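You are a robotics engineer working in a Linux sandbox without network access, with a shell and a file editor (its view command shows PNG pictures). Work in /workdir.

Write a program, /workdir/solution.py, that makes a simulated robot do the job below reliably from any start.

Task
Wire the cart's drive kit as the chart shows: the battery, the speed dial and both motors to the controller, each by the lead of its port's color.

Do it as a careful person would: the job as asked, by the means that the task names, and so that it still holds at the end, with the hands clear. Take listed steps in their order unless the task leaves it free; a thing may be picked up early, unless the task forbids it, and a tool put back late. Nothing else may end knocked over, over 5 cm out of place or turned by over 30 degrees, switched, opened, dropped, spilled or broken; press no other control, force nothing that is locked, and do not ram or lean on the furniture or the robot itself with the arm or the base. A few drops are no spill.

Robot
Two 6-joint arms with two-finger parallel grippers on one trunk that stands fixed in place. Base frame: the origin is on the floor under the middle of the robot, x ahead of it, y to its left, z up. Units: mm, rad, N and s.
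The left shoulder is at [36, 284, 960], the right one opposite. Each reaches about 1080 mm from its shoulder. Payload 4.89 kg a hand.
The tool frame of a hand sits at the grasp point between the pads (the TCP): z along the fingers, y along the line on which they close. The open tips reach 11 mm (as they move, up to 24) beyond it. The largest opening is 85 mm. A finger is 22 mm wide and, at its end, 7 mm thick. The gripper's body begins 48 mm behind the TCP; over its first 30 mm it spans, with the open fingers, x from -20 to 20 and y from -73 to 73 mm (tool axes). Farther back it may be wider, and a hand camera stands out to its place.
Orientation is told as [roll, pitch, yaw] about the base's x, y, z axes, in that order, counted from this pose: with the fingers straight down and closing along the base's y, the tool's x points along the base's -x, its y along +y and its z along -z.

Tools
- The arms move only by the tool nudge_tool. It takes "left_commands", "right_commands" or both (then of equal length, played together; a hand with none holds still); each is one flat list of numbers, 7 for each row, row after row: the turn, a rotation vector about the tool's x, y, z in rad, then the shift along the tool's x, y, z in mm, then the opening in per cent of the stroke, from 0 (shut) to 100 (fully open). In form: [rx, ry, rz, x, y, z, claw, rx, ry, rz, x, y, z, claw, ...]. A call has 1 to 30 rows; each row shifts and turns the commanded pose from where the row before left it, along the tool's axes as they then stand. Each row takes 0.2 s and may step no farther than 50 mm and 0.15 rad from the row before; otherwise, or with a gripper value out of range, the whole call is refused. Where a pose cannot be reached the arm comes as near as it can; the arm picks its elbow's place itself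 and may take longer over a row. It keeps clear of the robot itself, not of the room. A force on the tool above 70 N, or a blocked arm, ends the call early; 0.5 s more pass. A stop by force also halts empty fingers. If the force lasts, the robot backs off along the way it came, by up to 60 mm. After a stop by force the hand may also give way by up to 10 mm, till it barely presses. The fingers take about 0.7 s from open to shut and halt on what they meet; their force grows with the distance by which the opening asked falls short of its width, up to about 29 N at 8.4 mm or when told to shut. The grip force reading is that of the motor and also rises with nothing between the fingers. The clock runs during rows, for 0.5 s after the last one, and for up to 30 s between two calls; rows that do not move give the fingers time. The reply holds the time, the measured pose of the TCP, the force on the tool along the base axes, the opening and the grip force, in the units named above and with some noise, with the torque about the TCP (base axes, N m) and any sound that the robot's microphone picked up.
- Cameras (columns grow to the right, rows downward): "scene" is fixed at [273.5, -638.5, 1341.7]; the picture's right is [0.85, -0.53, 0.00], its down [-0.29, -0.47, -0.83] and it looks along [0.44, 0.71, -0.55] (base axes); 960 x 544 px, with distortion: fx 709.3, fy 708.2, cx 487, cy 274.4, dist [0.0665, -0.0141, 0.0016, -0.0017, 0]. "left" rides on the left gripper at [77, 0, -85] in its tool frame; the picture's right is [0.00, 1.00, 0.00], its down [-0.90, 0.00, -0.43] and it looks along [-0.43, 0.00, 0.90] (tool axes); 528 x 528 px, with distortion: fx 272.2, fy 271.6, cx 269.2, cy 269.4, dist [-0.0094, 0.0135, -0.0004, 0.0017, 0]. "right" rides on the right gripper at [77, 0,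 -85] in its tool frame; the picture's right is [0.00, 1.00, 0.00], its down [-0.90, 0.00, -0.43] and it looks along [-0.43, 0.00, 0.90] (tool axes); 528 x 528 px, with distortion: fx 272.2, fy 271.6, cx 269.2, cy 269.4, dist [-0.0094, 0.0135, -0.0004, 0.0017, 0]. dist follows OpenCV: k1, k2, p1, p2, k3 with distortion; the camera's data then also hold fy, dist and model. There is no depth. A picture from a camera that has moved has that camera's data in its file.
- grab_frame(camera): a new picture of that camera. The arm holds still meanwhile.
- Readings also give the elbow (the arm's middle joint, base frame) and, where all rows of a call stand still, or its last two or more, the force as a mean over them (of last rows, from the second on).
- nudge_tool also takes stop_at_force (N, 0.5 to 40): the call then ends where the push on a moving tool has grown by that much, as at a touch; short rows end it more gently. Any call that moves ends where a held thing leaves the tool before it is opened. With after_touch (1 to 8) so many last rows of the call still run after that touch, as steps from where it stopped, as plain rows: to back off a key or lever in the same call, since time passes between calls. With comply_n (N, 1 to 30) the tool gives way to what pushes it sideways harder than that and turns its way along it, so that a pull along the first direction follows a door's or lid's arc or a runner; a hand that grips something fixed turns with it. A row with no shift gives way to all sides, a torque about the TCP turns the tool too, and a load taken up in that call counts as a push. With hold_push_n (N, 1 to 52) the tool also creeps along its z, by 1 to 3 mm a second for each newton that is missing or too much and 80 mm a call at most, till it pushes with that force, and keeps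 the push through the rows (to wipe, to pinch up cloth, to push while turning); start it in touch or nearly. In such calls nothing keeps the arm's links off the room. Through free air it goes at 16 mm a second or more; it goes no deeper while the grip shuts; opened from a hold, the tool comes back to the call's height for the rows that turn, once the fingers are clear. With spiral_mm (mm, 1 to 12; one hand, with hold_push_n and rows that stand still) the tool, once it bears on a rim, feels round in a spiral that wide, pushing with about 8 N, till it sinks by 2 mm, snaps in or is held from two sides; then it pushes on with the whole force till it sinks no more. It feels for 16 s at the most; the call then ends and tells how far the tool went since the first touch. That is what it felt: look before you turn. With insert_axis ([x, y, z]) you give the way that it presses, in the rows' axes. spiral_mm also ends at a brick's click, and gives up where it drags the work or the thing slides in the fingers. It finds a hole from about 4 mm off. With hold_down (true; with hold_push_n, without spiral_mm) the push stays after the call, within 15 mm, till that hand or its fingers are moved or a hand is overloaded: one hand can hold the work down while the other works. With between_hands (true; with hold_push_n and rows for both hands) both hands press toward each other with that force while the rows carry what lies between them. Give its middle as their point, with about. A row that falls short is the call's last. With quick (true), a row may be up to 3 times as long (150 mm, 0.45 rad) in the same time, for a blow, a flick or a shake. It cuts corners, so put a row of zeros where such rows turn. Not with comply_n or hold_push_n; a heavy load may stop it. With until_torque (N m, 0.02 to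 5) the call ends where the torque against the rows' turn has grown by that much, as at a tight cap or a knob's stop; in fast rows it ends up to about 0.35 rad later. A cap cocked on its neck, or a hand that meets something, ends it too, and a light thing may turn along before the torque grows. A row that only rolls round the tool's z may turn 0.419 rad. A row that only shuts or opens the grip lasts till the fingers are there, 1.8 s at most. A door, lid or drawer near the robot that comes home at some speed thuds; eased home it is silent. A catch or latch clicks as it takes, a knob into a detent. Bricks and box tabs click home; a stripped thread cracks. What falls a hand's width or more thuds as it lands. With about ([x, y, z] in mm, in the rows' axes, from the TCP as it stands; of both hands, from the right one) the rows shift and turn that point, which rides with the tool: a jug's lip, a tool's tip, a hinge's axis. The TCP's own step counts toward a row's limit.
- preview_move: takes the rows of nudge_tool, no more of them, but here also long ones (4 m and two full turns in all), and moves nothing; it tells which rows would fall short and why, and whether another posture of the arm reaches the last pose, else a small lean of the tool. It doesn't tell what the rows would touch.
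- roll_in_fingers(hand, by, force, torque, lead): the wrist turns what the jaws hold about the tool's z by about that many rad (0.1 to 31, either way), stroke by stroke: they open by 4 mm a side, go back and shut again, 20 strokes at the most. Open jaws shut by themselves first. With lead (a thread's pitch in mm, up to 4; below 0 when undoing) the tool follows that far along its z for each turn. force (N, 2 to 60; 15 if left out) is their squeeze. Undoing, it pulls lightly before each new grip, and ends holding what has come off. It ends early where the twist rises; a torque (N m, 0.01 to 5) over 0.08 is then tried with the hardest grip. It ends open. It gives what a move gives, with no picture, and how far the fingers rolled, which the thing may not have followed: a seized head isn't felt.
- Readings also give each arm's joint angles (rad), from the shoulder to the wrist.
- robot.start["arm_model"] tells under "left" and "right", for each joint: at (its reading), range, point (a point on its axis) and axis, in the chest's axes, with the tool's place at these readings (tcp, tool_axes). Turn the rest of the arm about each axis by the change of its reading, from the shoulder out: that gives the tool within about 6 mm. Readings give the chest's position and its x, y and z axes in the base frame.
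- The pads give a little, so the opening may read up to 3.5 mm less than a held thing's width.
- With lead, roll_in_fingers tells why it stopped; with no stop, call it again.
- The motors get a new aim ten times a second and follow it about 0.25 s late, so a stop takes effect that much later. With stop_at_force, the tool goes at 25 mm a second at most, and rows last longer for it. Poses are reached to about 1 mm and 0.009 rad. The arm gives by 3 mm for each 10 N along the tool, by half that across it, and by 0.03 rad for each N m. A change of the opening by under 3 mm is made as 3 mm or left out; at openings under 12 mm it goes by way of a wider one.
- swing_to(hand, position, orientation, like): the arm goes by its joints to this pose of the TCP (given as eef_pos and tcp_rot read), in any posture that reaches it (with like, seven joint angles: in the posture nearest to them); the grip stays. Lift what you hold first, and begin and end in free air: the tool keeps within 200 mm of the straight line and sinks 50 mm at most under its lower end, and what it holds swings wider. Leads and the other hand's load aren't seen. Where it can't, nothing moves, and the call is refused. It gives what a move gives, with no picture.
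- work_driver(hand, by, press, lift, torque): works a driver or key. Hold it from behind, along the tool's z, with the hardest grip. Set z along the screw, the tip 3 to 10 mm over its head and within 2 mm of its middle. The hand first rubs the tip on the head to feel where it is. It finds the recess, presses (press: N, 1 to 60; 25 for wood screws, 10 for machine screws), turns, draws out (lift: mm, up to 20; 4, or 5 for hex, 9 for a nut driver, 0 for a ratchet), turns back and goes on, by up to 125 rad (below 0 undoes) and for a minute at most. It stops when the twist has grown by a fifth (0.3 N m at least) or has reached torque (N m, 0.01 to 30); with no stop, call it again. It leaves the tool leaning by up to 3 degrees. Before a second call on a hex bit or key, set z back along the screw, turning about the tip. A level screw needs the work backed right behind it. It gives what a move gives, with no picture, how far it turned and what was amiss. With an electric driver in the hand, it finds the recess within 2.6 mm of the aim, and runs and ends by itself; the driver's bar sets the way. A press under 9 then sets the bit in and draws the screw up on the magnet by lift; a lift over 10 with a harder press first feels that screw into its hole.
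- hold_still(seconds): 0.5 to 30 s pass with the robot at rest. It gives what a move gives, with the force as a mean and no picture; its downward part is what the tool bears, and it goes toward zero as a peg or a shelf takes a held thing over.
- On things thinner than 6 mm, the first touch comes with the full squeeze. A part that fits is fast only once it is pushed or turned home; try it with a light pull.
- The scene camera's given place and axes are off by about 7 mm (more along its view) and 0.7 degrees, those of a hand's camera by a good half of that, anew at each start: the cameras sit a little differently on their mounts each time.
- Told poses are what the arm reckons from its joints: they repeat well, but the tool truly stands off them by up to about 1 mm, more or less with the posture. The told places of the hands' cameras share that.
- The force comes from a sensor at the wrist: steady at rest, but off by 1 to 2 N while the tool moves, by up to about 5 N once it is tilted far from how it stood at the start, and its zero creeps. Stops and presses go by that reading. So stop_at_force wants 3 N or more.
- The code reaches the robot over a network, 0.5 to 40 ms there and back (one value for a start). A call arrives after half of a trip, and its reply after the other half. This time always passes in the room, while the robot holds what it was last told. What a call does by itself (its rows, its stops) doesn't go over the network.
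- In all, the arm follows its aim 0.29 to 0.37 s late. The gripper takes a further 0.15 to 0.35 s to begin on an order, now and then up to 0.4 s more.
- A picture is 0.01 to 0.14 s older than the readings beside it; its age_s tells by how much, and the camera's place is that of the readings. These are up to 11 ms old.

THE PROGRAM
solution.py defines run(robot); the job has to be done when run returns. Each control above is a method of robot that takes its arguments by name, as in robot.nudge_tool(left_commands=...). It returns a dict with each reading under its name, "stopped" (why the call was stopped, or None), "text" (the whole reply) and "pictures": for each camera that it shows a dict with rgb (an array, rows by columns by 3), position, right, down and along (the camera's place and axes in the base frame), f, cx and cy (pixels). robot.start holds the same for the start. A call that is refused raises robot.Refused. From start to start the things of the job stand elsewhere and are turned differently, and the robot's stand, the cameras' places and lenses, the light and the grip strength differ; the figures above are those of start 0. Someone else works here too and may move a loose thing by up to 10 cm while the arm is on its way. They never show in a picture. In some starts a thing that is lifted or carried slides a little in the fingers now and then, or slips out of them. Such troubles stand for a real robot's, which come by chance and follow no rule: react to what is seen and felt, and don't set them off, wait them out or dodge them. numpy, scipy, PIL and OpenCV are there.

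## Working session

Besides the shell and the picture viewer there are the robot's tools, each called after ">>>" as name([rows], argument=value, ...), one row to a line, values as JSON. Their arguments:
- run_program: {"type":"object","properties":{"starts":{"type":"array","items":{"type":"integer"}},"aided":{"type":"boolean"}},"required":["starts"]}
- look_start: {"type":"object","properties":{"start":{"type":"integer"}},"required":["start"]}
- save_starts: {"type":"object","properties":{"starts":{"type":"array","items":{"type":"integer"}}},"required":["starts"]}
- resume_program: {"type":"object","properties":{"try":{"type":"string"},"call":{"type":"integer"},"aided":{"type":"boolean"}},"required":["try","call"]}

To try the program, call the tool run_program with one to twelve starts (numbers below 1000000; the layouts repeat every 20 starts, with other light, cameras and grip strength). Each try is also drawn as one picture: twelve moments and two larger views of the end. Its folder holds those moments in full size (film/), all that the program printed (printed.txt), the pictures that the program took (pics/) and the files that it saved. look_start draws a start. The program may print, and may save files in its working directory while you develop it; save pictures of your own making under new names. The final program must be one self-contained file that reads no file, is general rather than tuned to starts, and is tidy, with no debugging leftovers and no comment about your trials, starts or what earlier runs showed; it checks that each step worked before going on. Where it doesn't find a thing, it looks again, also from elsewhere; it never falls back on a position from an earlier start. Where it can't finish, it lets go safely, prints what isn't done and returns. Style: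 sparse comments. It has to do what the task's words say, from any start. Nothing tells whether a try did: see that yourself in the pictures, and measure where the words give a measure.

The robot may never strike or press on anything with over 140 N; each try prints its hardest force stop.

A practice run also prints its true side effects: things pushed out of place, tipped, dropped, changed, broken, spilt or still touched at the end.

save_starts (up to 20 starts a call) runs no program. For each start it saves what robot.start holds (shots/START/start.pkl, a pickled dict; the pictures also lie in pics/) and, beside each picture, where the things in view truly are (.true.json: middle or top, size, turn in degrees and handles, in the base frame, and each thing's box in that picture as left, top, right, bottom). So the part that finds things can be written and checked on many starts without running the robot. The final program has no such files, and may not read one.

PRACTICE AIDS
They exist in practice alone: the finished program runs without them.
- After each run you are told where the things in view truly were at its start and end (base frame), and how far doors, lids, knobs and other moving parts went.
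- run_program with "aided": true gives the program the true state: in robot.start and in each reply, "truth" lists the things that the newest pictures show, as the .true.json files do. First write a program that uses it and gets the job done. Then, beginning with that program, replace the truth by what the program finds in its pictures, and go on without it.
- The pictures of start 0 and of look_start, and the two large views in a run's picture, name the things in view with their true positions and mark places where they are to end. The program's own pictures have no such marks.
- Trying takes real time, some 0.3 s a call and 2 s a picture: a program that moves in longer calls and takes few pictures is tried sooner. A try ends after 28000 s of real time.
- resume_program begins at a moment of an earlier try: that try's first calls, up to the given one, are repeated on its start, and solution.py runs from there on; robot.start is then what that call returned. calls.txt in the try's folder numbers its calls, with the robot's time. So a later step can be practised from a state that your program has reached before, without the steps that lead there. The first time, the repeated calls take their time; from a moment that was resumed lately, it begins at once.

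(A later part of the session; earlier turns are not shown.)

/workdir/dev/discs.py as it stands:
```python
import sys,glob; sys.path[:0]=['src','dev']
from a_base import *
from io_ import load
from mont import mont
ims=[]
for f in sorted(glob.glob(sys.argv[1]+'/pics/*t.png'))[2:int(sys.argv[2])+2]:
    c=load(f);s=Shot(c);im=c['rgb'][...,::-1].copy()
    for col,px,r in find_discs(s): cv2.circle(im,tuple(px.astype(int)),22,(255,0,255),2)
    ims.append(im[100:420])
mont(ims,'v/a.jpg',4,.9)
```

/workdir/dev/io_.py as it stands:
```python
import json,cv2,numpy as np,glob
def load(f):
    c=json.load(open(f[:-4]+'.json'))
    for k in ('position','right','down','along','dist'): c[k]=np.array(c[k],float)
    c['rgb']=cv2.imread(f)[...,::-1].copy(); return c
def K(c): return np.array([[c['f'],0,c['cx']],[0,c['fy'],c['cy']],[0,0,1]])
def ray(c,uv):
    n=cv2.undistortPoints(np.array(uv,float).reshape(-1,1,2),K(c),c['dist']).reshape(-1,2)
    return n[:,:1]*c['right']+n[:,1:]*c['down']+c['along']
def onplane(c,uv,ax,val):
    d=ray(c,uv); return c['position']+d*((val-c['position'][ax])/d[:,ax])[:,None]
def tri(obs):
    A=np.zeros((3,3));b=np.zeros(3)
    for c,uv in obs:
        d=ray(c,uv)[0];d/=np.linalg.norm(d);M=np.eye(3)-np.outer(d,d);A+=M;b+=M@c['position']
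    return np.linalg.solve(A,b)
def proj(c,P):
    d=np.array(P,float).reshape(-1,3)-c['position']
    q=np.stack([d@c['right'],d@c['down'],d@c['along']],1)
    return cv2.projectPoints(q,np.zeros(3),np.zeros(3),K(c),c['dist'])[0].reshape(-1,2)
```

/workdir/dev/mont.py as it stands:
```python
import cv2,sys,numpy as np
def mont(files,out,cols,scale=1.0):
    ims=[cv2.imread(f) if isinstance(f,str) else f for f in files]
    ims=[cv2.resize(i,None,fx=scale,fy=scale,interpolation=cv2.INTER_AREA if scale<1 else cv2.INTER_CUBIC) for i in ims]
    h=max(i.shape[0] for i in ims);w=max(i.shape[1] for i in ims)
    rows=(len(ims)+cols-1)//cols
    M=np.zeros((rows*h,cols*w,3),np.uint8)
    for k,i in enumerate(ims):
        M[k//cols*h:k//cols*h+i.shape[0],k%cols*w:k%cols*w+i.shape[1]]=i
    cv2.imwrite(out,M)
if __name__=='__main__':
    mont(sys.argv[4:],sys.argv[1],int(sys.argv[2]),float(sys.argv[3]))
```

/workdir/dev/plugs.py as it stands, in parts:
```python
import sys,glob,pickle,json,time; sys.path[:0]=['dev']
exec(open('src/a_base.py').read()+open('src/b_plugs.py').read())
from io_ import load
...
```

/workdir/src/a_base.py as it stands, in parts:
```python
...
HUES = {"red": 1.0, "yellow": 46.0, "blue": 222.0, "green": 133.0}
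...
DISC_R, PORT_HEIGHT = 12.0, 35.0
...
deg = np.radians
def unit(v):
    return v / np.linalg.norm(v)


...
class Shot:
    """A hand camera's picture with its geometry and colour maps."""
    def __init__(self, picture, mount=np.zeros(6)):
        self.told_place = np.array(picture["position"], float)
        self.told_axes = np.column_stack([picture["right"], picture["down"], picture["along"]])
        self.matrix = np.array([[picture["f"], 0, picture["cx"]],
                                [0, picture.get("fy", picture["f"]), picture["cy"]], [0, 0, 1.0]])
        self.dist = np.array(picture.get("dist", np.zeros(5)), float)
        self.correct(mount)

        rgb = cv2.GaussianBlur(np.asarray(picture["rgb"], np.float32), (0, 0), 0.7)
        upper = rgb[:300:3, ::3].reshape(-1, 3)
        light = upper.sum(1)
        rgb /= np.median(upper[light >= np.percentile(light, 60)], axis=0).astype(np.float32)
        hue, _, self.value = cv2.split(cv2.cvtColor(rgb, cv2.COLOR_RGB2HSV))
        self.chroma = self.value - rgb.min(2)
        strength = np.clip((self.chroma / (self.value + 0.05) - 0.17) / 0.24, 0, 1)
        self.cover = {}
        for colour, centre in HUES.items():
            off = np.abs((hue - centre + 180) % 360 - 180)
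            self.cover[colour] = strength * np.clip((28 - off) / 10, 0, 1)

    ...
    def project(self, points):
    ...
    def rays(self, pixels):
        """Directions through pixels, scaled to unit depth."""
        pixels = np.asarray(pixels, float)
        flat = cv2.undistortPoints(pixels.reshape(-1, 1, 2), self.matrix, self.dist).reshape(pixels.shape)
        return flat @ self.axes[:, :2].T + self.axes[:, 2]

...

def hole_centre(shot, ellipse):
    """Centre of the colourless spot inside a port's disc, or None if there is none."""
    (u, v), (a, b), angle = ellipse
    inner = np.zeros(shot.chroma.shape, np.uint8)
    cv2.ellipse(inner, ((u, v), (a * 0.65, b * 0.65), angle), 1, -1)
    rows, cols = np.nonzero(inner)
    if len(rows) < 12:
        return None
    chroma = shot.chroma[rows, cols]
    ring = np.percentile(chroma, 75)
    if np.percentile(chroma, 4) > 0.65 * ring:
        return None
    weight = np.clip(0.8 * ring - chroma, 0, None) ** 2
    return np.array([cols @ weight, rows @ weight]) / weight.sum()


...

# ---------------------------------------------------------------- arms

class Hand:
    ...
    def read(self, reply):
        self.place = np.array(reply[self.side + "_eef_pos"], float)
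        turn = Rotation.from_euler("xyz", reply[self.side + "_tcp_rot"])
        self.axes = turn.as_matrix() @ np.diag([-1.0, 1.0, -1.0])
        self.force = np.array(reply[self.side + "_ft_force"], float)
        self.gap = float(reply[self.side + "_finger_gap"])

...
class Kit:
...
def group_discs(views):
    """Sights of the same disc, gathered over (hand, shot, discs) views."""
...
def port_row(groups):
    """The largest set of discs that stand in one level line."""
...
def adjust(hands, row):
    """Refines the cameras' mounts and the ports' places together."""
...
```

View /workdir/v/a.jpg

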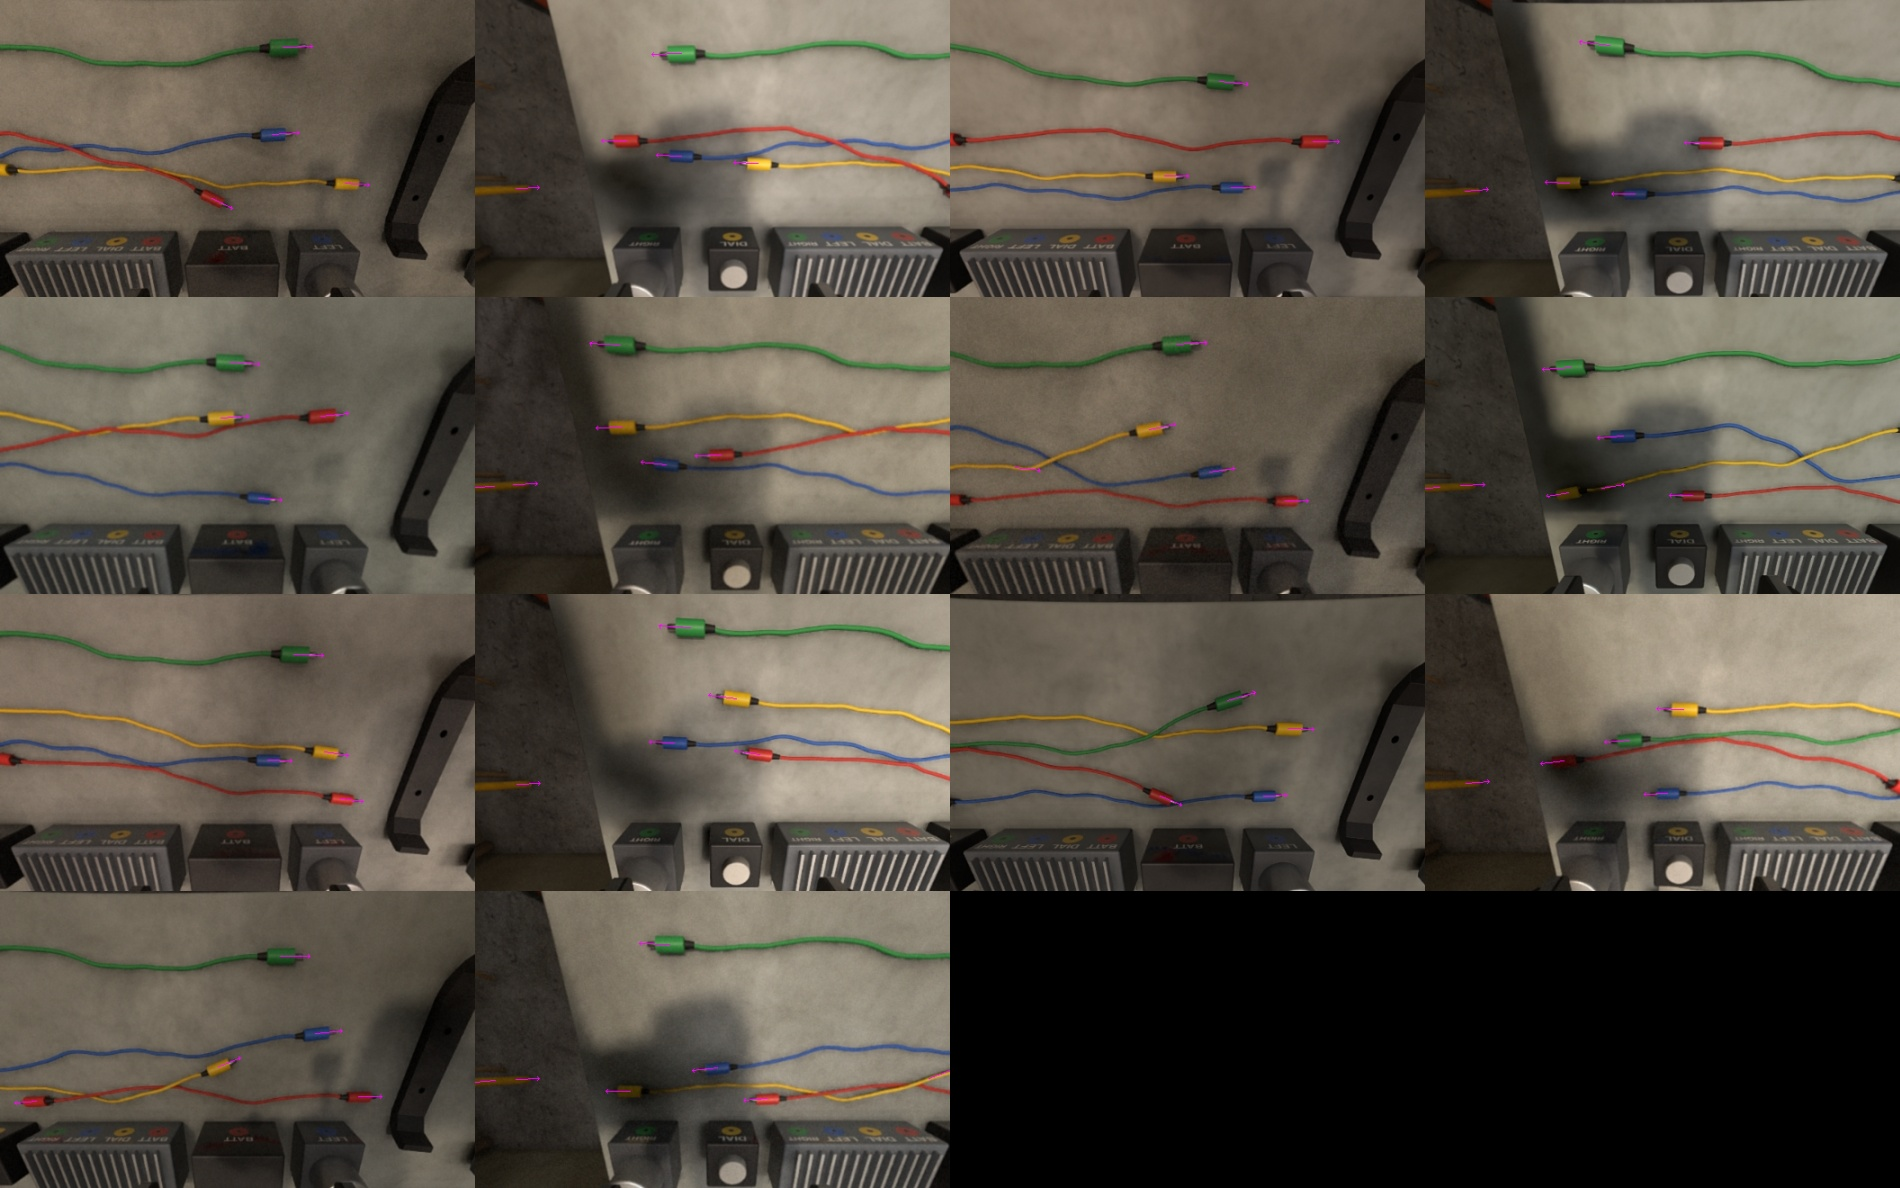

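```bash
cd /workdir && python dev/discs.py runs/008_start8 18
```

```text
(no output)
```

View /workdir/v/a.jpg

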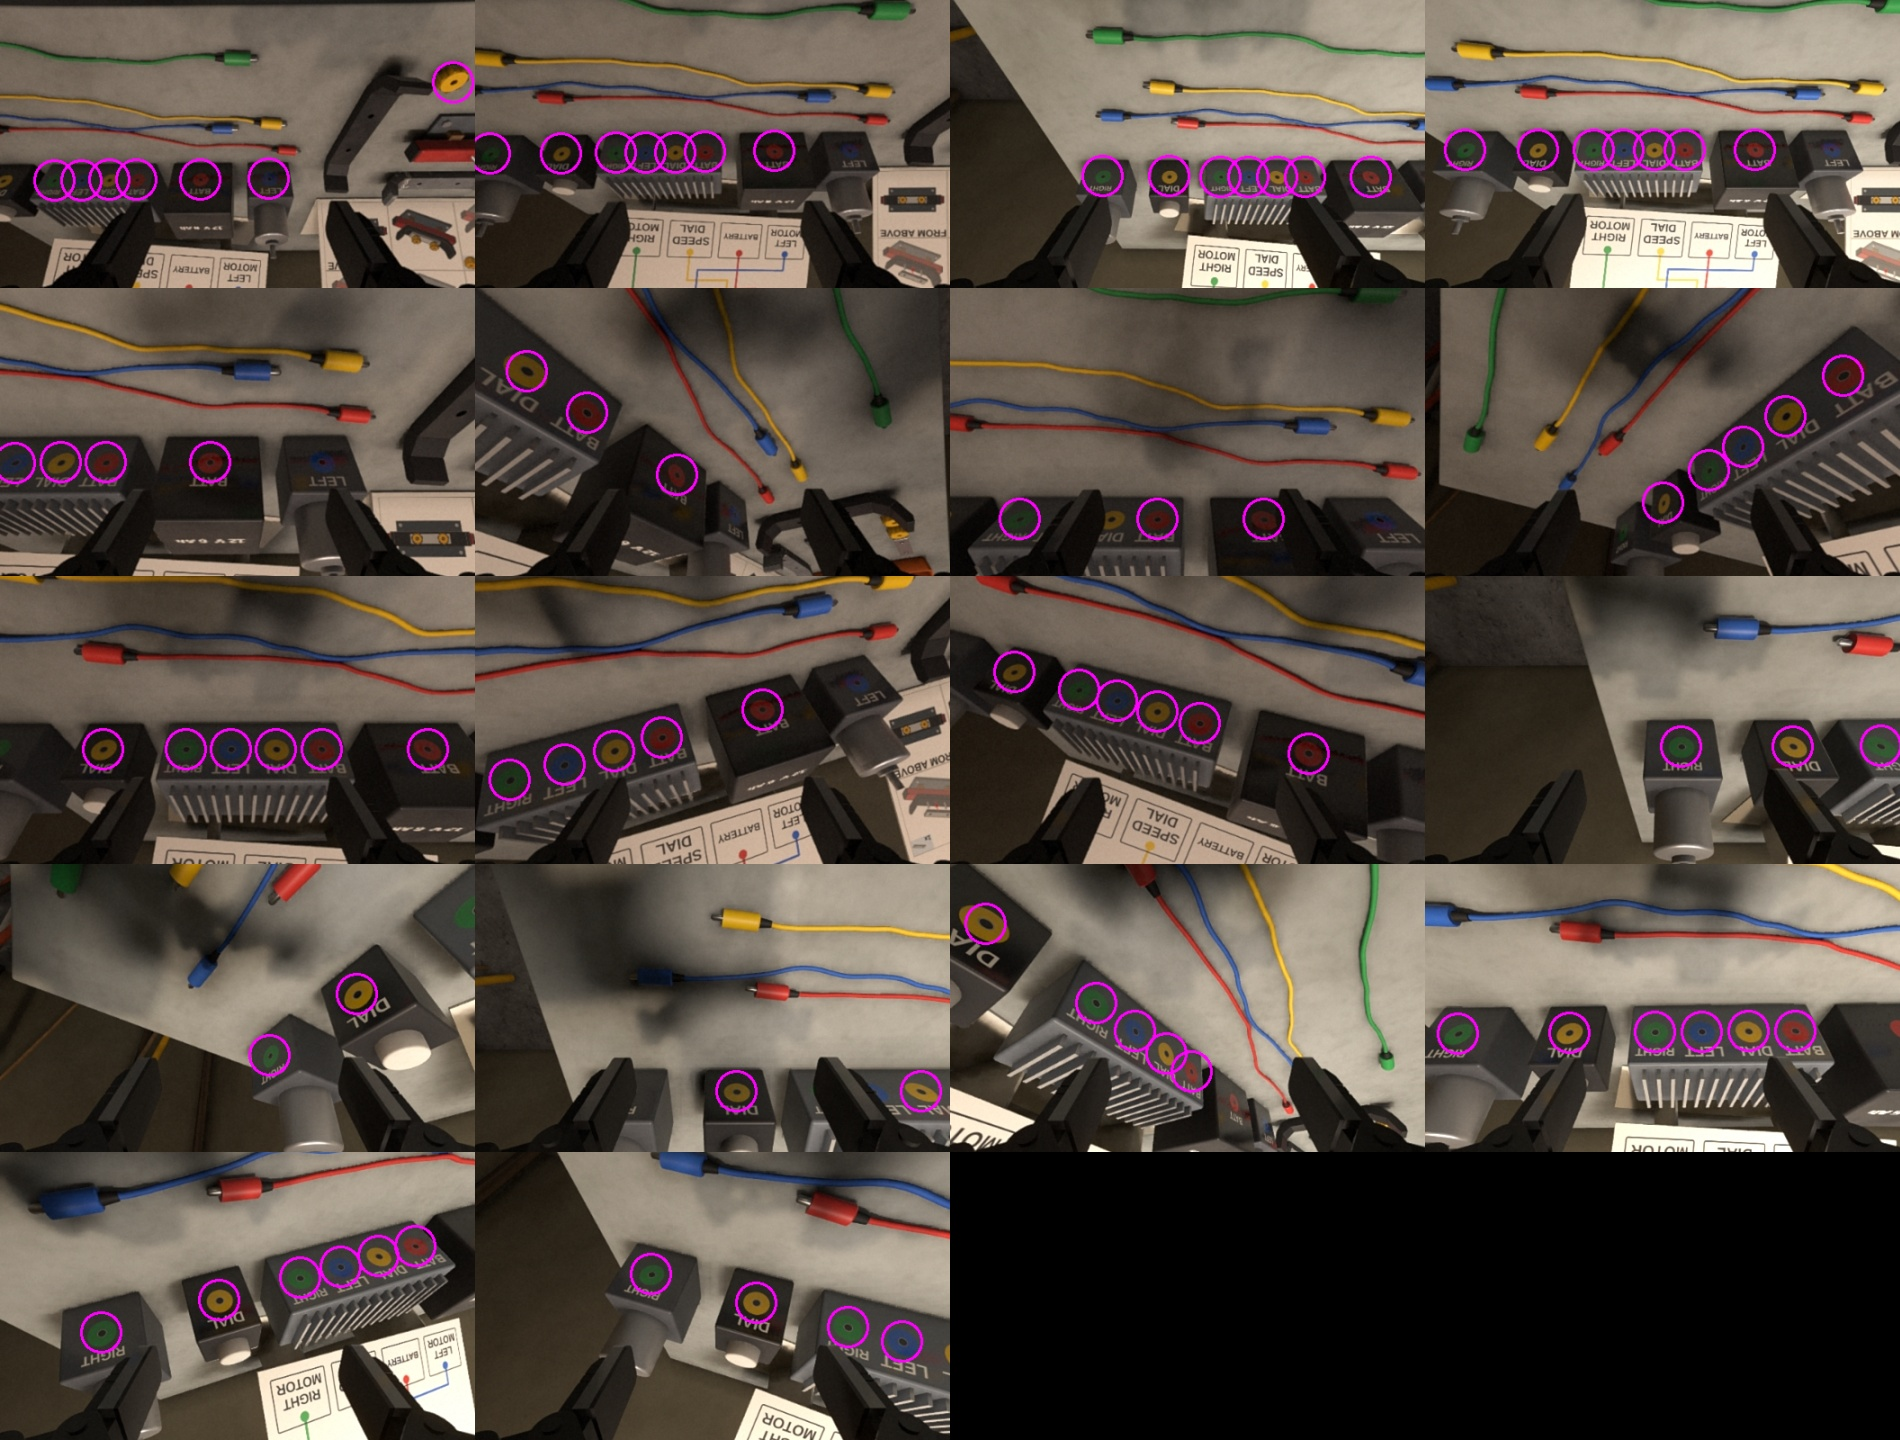

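```bash
cd /workdir && ls runs/008_start8/pics | grep png | head -14; cat > dev/z1.py <<'E'
import sys,glob,pickle; sys.path[:0]=['src','dev']
from a_base import *
from io_ import load
from mont import mont
ims=[]
for d in ('runs/008_start8','runs/008_start18','runs/008_start6'):
  m,k=pickle.load(open(d+'/cal.pkl','rb')); kit=Kit(**k)
  fs=sorted(glob.glob(d+'/pics/*left.png'))
  for f,(c,i) in zip([fs[3],fs[3],fs[8],fs[8]],[('blue',1),('red',1)]*2):
    p=load(f);s=Shot(p,m[0]); u,v=s.project(kit.ports[c][i]).astype(int)
    sl=np.s_[v-25:v+25,u-30:u+30]
    a=np.clip((p['rgb'][sl][...,::-1]/255.)**.6*255,0,255).astype('uint8')
    ch=s.chroma[sl]; b=np.dstack([(ch/ch.max()*255).astype('uint8')]*3)
    cv=np.dstack([(s.cover[c][sl]*255).astype('uint8')]*3)
    ims.append(np.hstack([a,b,cv]))
mont(ims,'v/a.jpg',2,4)
E
python dev/z1.py
```

```text
000_left.png
000_right.png
000_scene.png
005_left.png
007_left.png
011_right.png
013_right.png
017_left.png
019_left.png
021_left.png
024_left.png
026_left.png
028_left.png
031_left.png
```

View /workdir/v/a.jpg

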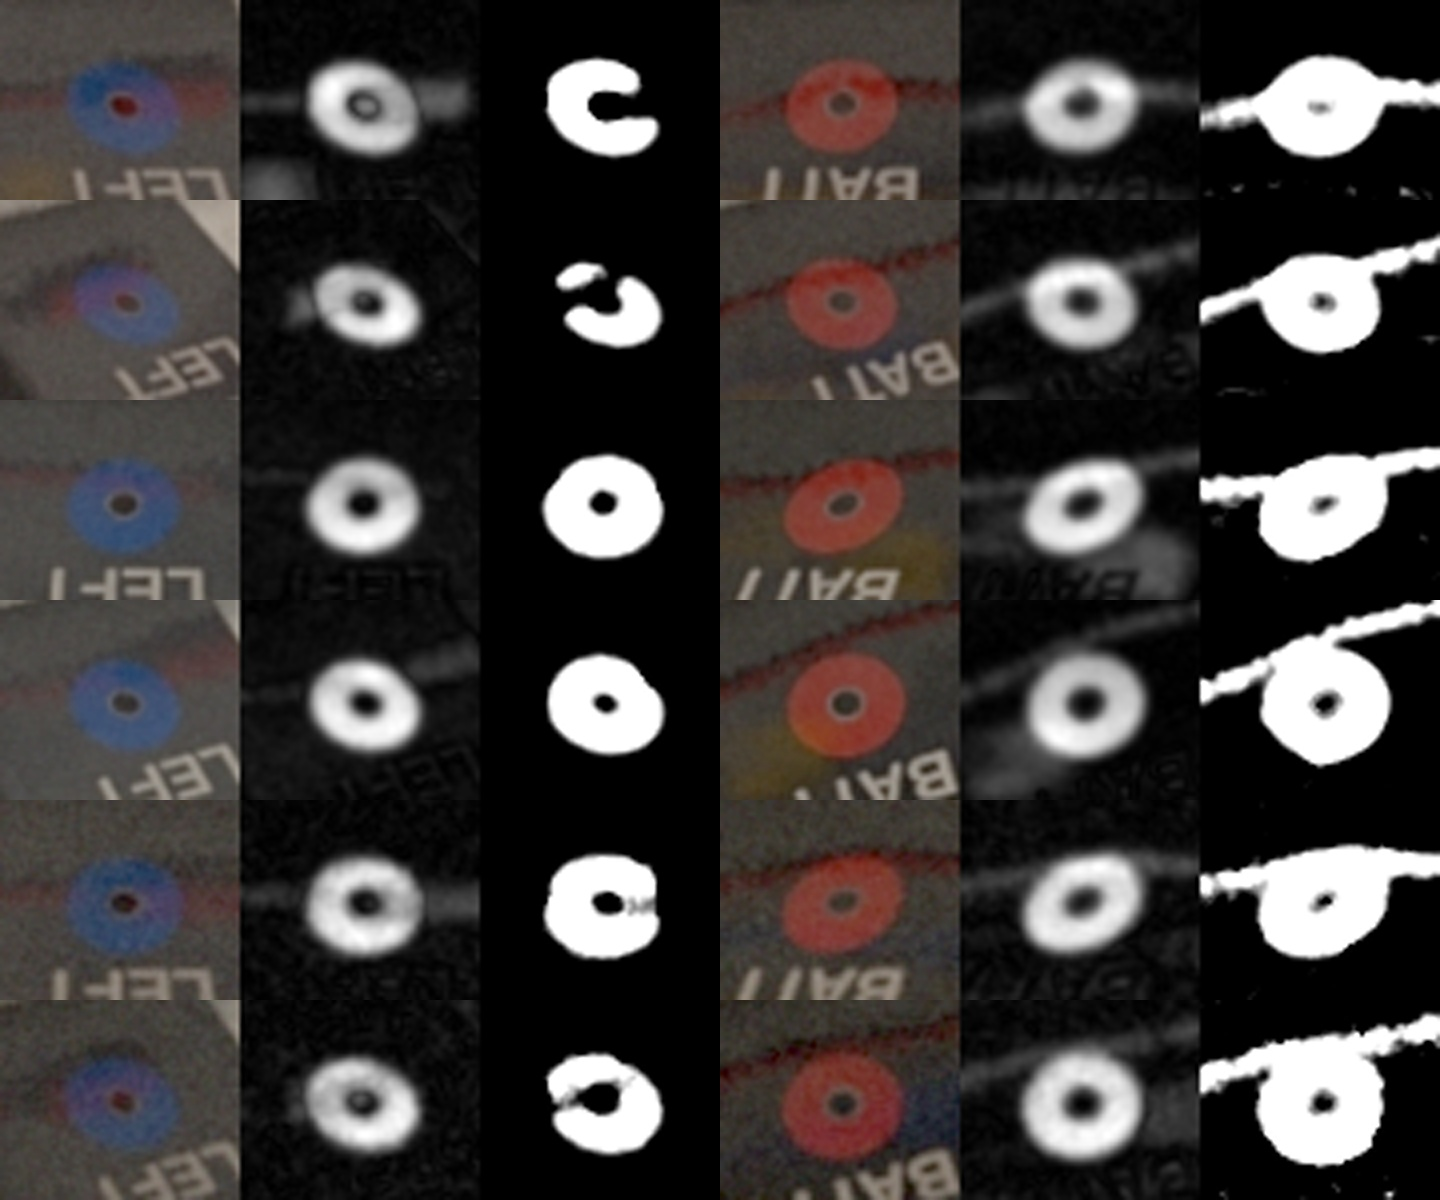

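```bash
cd /workdir && python - <<'E'
s=open('src/a_base.py').read()
a=s.index('def hole_centre'); b=s.index('# ---------------------------------------------------------------- arms')
s=s[:a]+'''def hole_centre(shot, colour, ellipse):
    """Centre of the colourless spot inside a port's disc, or None if there is none."""
    (u, v), (a, b), angle = ellipse
    inner = np.zeros(shot.chroma.shape, np.uint8)
    cv2.ellipse(inner, ((u, v), (a * 0.65, b * 0.65), angle), 1, -1)
    rows, cols = np.nonzero(inner)
    if len(rows) < 12:
        return None
    tint = shot.chroma[rows, cols] * np.clip(np.cos(deg(shot.hue[rows, cols] - HUES[colour])), 0, 1)
    ring = np.percentile(tint, 75)
    if np.percentile(tint, 4) >= 0.65 * ring:
        return None
    weight = np.clip(0.75 * ring - tint, 0, None) ** 2
    return np.array([cols @ weight, rows @ weight]) / weight.sum()


def find_discs(shot):
    """Coloured discs with a hole, as (colour, pixel, rough place from the disc's size)."""
    found = []
    signal = shot.chroma * (shot.strength > 0.2)
    peak = cv2.dilate(cv2.blur(signal, (3, 3)), np.ones((15, 15), np.uint8))
    mask = (signal > 0.5 * peak) & (signal > 0.03)
    for contour in cv2.findContours(mask.astype(np.uint8), cv2.RETR_LIST, cv2.CHAIN_APPROX_NONE)[0]:
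        area, rim = -cv2.contourArea(contour, oriented=True), contour[:, 0]
        if area < 70:
            continue
        ellipse = (u, v), (a, b), angle = cv2.fitEllipse(contour)
        if not 0.85 * area < np.pi * a * b / 4 < 1.15 * area or min(a, b) < 6:
            continue
        upright = (rim - (u, v)) @ Rotation.from_euler("z", angle, degrees=True).as_matrix()[:2, :2]
        misfit = (np.hypot(2 * upright[:, 0] / a, 2 * upright[:, 1] / b) - 1) * min(a, b) / 2
        if misfit.std() > 0.45 + 0.01 * min(a, b):
            continue
        cols, rows = np.rint(0.7 * rim + 0.3 * rim.mean(0)).astype(int).T
        share, colour = max((cover[rows, cols].mean(), colour) for colour, cover in shot.cover.items())
        pixel = hole_centre(shot, colour, ellipse)
        if share < 0.4 or pixel is None or np.hypot(*(pixel - (u, v))) > 0.1 * max(a, b):
            continue
        ray, spread = unit(shot.rays(pixel)), shot.rays(rim)
        spread = spread / (spread @ ray)[:, None] - ray
        radius = np.sqrt(2 * np.linalg.eigvalsh(np.cov(spread.T))[-1]) + 0.4 / shot.matrix[0, 0]
        found.append((colour, pixel, shot.place + ray * DISC_R / radius))
    return found


'''+s[b:]
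s=s.replace("hue, _, self.value = cv2","self.hue, _, self.value = cv2").replace("        strength = np.clip((self.chroma","        self.strength = np.clip((self.chroma").replace("off = np.abs((hue - centre","off = np.abs((self.hue - centre").replace("= strength * np.clip((28","= self.strength * np.clip((28")
open('src/a_base.py','w').write(s)
E
cat > dev/surv.py <<'E'
import sys,glob,pickle; sys.path[:0]=['src','dev']
from a_base import *
from io_ import load
class H:
    def __init__(s): s.mount=np.zeros(6)
for d in sys.argv[1:]:
    hands={'left':H(),'right':H()}
    views=[]
    for f in sorted(glob.glob(d+'/pics/*t.png'))[2:20]:
        h=hands['left' if 'left' in f else 'right']; s=Shot(load(f)); views.append((h,s,find_discs(s)))
    groups=group_discs(views); row=port_row(groups)
    r=adjust(list(hands.values()),row)
    print(d,len(groups),'rms %.2f max %.1f'%(r.std(),abs(r).max()),[(g['colour'][0],len(g['sights']),g['place'].round(1).tolist()) for g in sorted(row,key=lambda g:g['place'][1])])
E
python dev/surv.py runs/007_start{0,2} runs/008_*
```

```text
runs/007_start0 8 rms 0.23 max 0.7 [('g', 7, [790.5, -266.6, 773.6]), ('y', 13, [790.3, -161.3, 773.9]), ('g', 14, [790.2, -80.3, 774.3]), ('b', 15, [790.2, -36.2, 774.4]), ('y', 15, [790.2, 7.8, 774.5]), ('r', 16, [790.3, 51.9, 774.5]), ('r', 15, [790.3, 153.9, 774.7]), ('b', 10, [790.1, 263.7, 775.2])]
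runs/007_start2 9 rms 0.23 max 0.6 [('g', 5, [839.0, -363.8, 776.0]), ('y', 10, [838.8, -258.8, 775.7]), ('g', 15, [838.8, -177.8, 775.9]), ('b', 14, [838.8, -133.9, 775.8]), ('y', 17, [838.6, -89.9, 775.8]), ('r', 18, [838.5, -46.0, 775.8]), ('r', 17, [838.4, 55.9, 775.7]), ('b', 15, [838.6, 165.8, 775.5])]
runs/008_start13 9 rms 0.34 max 1.1 [('g', 7, [790.0, -264.6, 775.9]), ('y', 13, [790.2, -160.0, 775.8]), ('g', 15, [790.3, -79.1, 775.8]), ('b', 14, [790.4, -35.4, 775.8]), ('y', 14, [790.4, 8.6, 775.9]), ('r', 15, [790.3, 52.6, 775.7]), ('r', 11, [790.5, 154.8, 775.5]), ('r', 2, [792.4, 156.4, 774.6]), ('b', 8, [790.1, 264.8, 775.7])]
runs/008_start14 8 rms 0.39 max 1.2 [('g', 7, [789.6, -264.6, 775.5]), ('y', 13, [790.3, -159.8, 775.3]), ('g', 14, [790.0, -78.6, 775.7]), ('b', 14, [790.0, -34.7, 775.7]), ('y', 14, [790.4, 9.3, 775.4]), ('r', 14, [790.5, 53.1, 775.4]), ('r', 12, [790.5, 155.1, 775.5]), ('b', 8, [790.4, 265.1, 775.6])]
runs/008_start18 8 rms 0.37 max 1.5 [('g', 7, [790.7, -264.3, 775.6]), ('y', 9, [790.7, -159.4, 775.4]), ('g', 13, [790.4, -78.7, 775.6]), ('b', 15, [790.2, -34.8, 775.6]), ('y', 14, [790.3, 9.1, 775.7]), ('r', 14, [790.2, 53.0, 775.6]), ('r', 13, [790.0, 154.7, 775.5]), ('b', 9, [789.4, 264.5, 775.7])]
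runs/008_start5 8 rms 0.34 max 1.1 [('g', 5, [790.5, -364.8, 775.9]), ('y', 10, [790.5, -259.8, 775.7]), ('g', 13, [790.3, -178.7, 775.8]), ('b', 15, [790.1, -134.7, 775.7]), ('y', 14, [790.1, -90.8, 775.7]), ('r', 14, [790.1, -46.8, 775.6]), ('r', 13, [789.9, 55.1, 775.4]), ('b', 7, [788.7, 164.8, 775.7])]
runs/008_start6 8 rms 0.31 max 1.7 [('g', 5, [787.9, -365.4, 776.6]), ('y', 10, [789.2, -260.9, 775.2]), ('g', 13, [788.9, -179.5, 775.6]), ('b', 15, [788.9, -135.4, 775.7]), ('y', 14, [789.1, -91.3, 775.5]), ('r', 14, [788.9, -47.2, 775.6]), ('r', 13, [789.0, 54.8, 775.8]), ('b', 8, [788.9, 164.7, 775.8])]
runs/008_start8 8 rms 0.35 max 1.2 [('g', 8, [840.3, -315.3, 776.2]), ('y', 13, [839.8, -210.5, 776.3]), ('g', 14, [839.8, -129.4, 776.2]), ('b', 13, [839.9, -85.5, 776.2]), ('y', 14, [839.5, -41.3, 776.4]), ('r', 14, [839.6, 2.7, 776.2]), ('r', 10, [838.9, 104.8, 776.8]), ('b', 5, [838.9, 214.7, 776.0])]
```

```bash
cd /workdir && python - <<'E'
import pickle,numpy as np
s=pickle.load(open('shots/0/start.pkl','rb'))
np.set_printoptions(precision=2,suppress=True)
for k,v in s['arm_model']['left'].items(): print(k,np.array(v).round(2).tolist())
print(s['chest position'])
for i in range(20):
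    s=pickle.load(open(f'shots/{i}/start.pkl','rb')); print(i,s['chest position'],end=' | ')
E
cat > dev/lay.py <<'E'
import json,numpy as np,cv2
W=np.full((5*260,4*480,3),255,np.uint8)
C={'red':(0,0,220),'yellow':(0,190,230),'blue':(220,80,0),'green':(0,160,0)}
for i in range(20):
    T=json.load(open(f'shots/{i}/pics/000_scene.true.json'))['things']
    print(i,[ (t['name'][0],int(t['centre'][0]),int(t['centre'][1])) for t in T if 'plug' in t['name']])
E
python dev/lay.py | head -20; tail -n 12 runs/006_start0/calls.txt | cut -c1-200
```

```text
at [0.18, 0.03, 0.0, 1.77, 1.8, 1.57, 0.18]
range [[-2.97, 2.97], [-1.66, 1.95], [0.0, 0.0], [0.03, 2.86], [-1.15, 4.76], [-2.97, 2.97], [-3.05, 3.05]]
point [[60.0, 420.0, 0.0], [35.8, 284.1, 0.0], [35.8, 284.1, 0.0], [71.1, 410.9, 424.8], [447.2, 343.8, 337.0], [424.9, 218.8, 337.0], [523.3, 201.0, 237.0]]
axis [[0.0, 0.0, -1.0], [0.18, 0.98, 0.0], [0.0, 0.0, 0.0], [0.18, 0.98, 0.0], [-0.18, -0.98, 0.0], [0.98, -0.18, -0.0], [0.0, 0.0, 1.0]]
0 [('r', 744, 127), ('r', 680, -284), ('y', 727, 294), ('y', 706, -129), ('b', 671, 201), ('b', 697, -222), ('g', 590, 208), ('g', 598, -215)]
1 [('r', 678, 174), ('r', 682, -249), ('y', 622, 290), ('y', 647, -132), ('b', 713, 301), ('b', 744, -122), ('g', 582, 209), ('g', 616, -213)]
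2 [('r', 731, 201), ('r', 727, -222), ('y', 769, 29), ('y', 772, -395), ('b', 783, 111), ('b', 787, -313), ('g', 671, 92), ('g', 635, -330)]
3 [('r', 686, 222), ('r', 691, -202), ('y', 598, 263), ('y', 641, -159), ('b', 749, 222), ('b', 725, -201), ('g', 635, 245), ('g', 581, -173)]
4 [('r', 732, 131), ('r', 730, -292), ('y', 715, 201), ('y', 696, -222), ('b', 802, 231), ('b', 768, -191), ('g', 646, 128), ('g', 660, -295)]
5 [('r', 661, 146), ('r', 700, -276), ('y', 663, 37), ('y', 670, -385), ('b', 753, 80), ('b', 711, -341), ('g', 613, 48), ('g', 597, -375)]
6 [('r', 752, 182), ('r', 749, -242), ('y', 668, 15), ('y', 746, -401), ('b', 715, 84), ('b', 678, -326), ('g', 591, 47), ('g', 612, -376)]
7 [('r', 699, 270), ('r', 697, -153), ('y', 665, 250), ('y', 638, -172), ('b', 744, 159), ('b', 746, -265), ('g', 577, 208), ('g', 584, -216)]
8 [('r', 804, 240), ('r', 752, -180), ('y', 746, 211), ('y', 694, -210), ('b', 755, 143), ('b', 738, -280), ('g', 650, 166), ('g', 633, -257)]
9 [('r', 804, 238), ('r', 724, -178), ('y', 706, 177), ('y', 681, -246), ('b', 773, 149), ('b', 758, -274), ('g', 671, 120), ('g', 642, -303)]
10 [('r', 692, 152), ('r', 718, -271), ('y', 655, 151), ('y', 659, -272), ('b', 692, 283), ('b', 739, -135), ('g', 638, 217), ('g', 599, -205)]
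11 [('r', 683, 169), ('r', 690, -255), ('y', 661, 92), ('y', 640, -331), ('b', 764, 239), ('b', 729, -183), ('g', 627, 165), ('g', 584, -256)]
12 [('r', 677, 246), ('r', 699, -178), ('y', 673, 162), ('y', 658, -261), ('b', 757, 196), ('b', 757, -227), ('g', 601, 80), ('g', 649, -341)]
13 [('r', 754, 149), ('r', 700, -271), ('y', 672, 129), ('y', 652, -294), ('b', 704, 250), ('b', 772, -156), ('g', 601, 227), ('g', 595, -197)]
14 [('r', 744, 119), ('r', 710, -297), ('y', 665, 269), ('y', 655, -154), ('b', 744, 251), ('b', 750, -172), ('g', 637, 199), ('g', 687, -217)]
15 [('r', 720, 295), ('r', 748, -128), ('y', 668, 204), ('y', 664, -219), ('b', 718, 133), ('b', 683, -289), ('g', 595, 160), ('g', 617, -263)]
16 [('r', 661, 292), ('r', 679, -125), ('y', 648, 135), ('y', 666, -288), ('b', 762, 302), ('b', 758, -122), ('g', 630, 204), ('g', 616, -219)]
17 [('r', 683, 120), ('r', 723, -302), ('y', 648, 161), ('y', 669, -262), ('b', 715, 215), ('b', 726, -208), ('g', 606, 176), ('g', 623, -248)]
18 [('r', 755, 309), ('r', 759, -114), ('y', 716, 130), ('y', 749, -287), ('b', 678, 245), ('b', 720, -177), ('g', 603, 199), ('g', 599, -225)]
19 [('r', 696, 203), ('r', 693, -221), ('y', 633, 176), ('y', 642, -247), ('b', 730, 147), ('b', 743, -276), ('g', 582, 158), ('g', 603, -265)]
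4 5.4 s nudge_tool
5 5.4 s grab_frame
6 8.1 s nudge_tool
7 11.2 s nudge_tool
8 12.9 s nudge_tool
9 15.2 s nudge_tool
10 15.3 s grab_frame
11 18.4 s nudge_tool
12 18.4 s grab_frame
13 19.7 s nudge_tool
14 19.7 s grab_frame
15 19.7 s grab_frameTraceback (most recent call last):
  File "<stdin>", line 4, in <module>
numpy._core._exceptions._UFuncOutputCastingError: Cannot cast ufunc 'multiply' output from dtype('float64') to dtype('bool') with casting rule 'same_kind'
```

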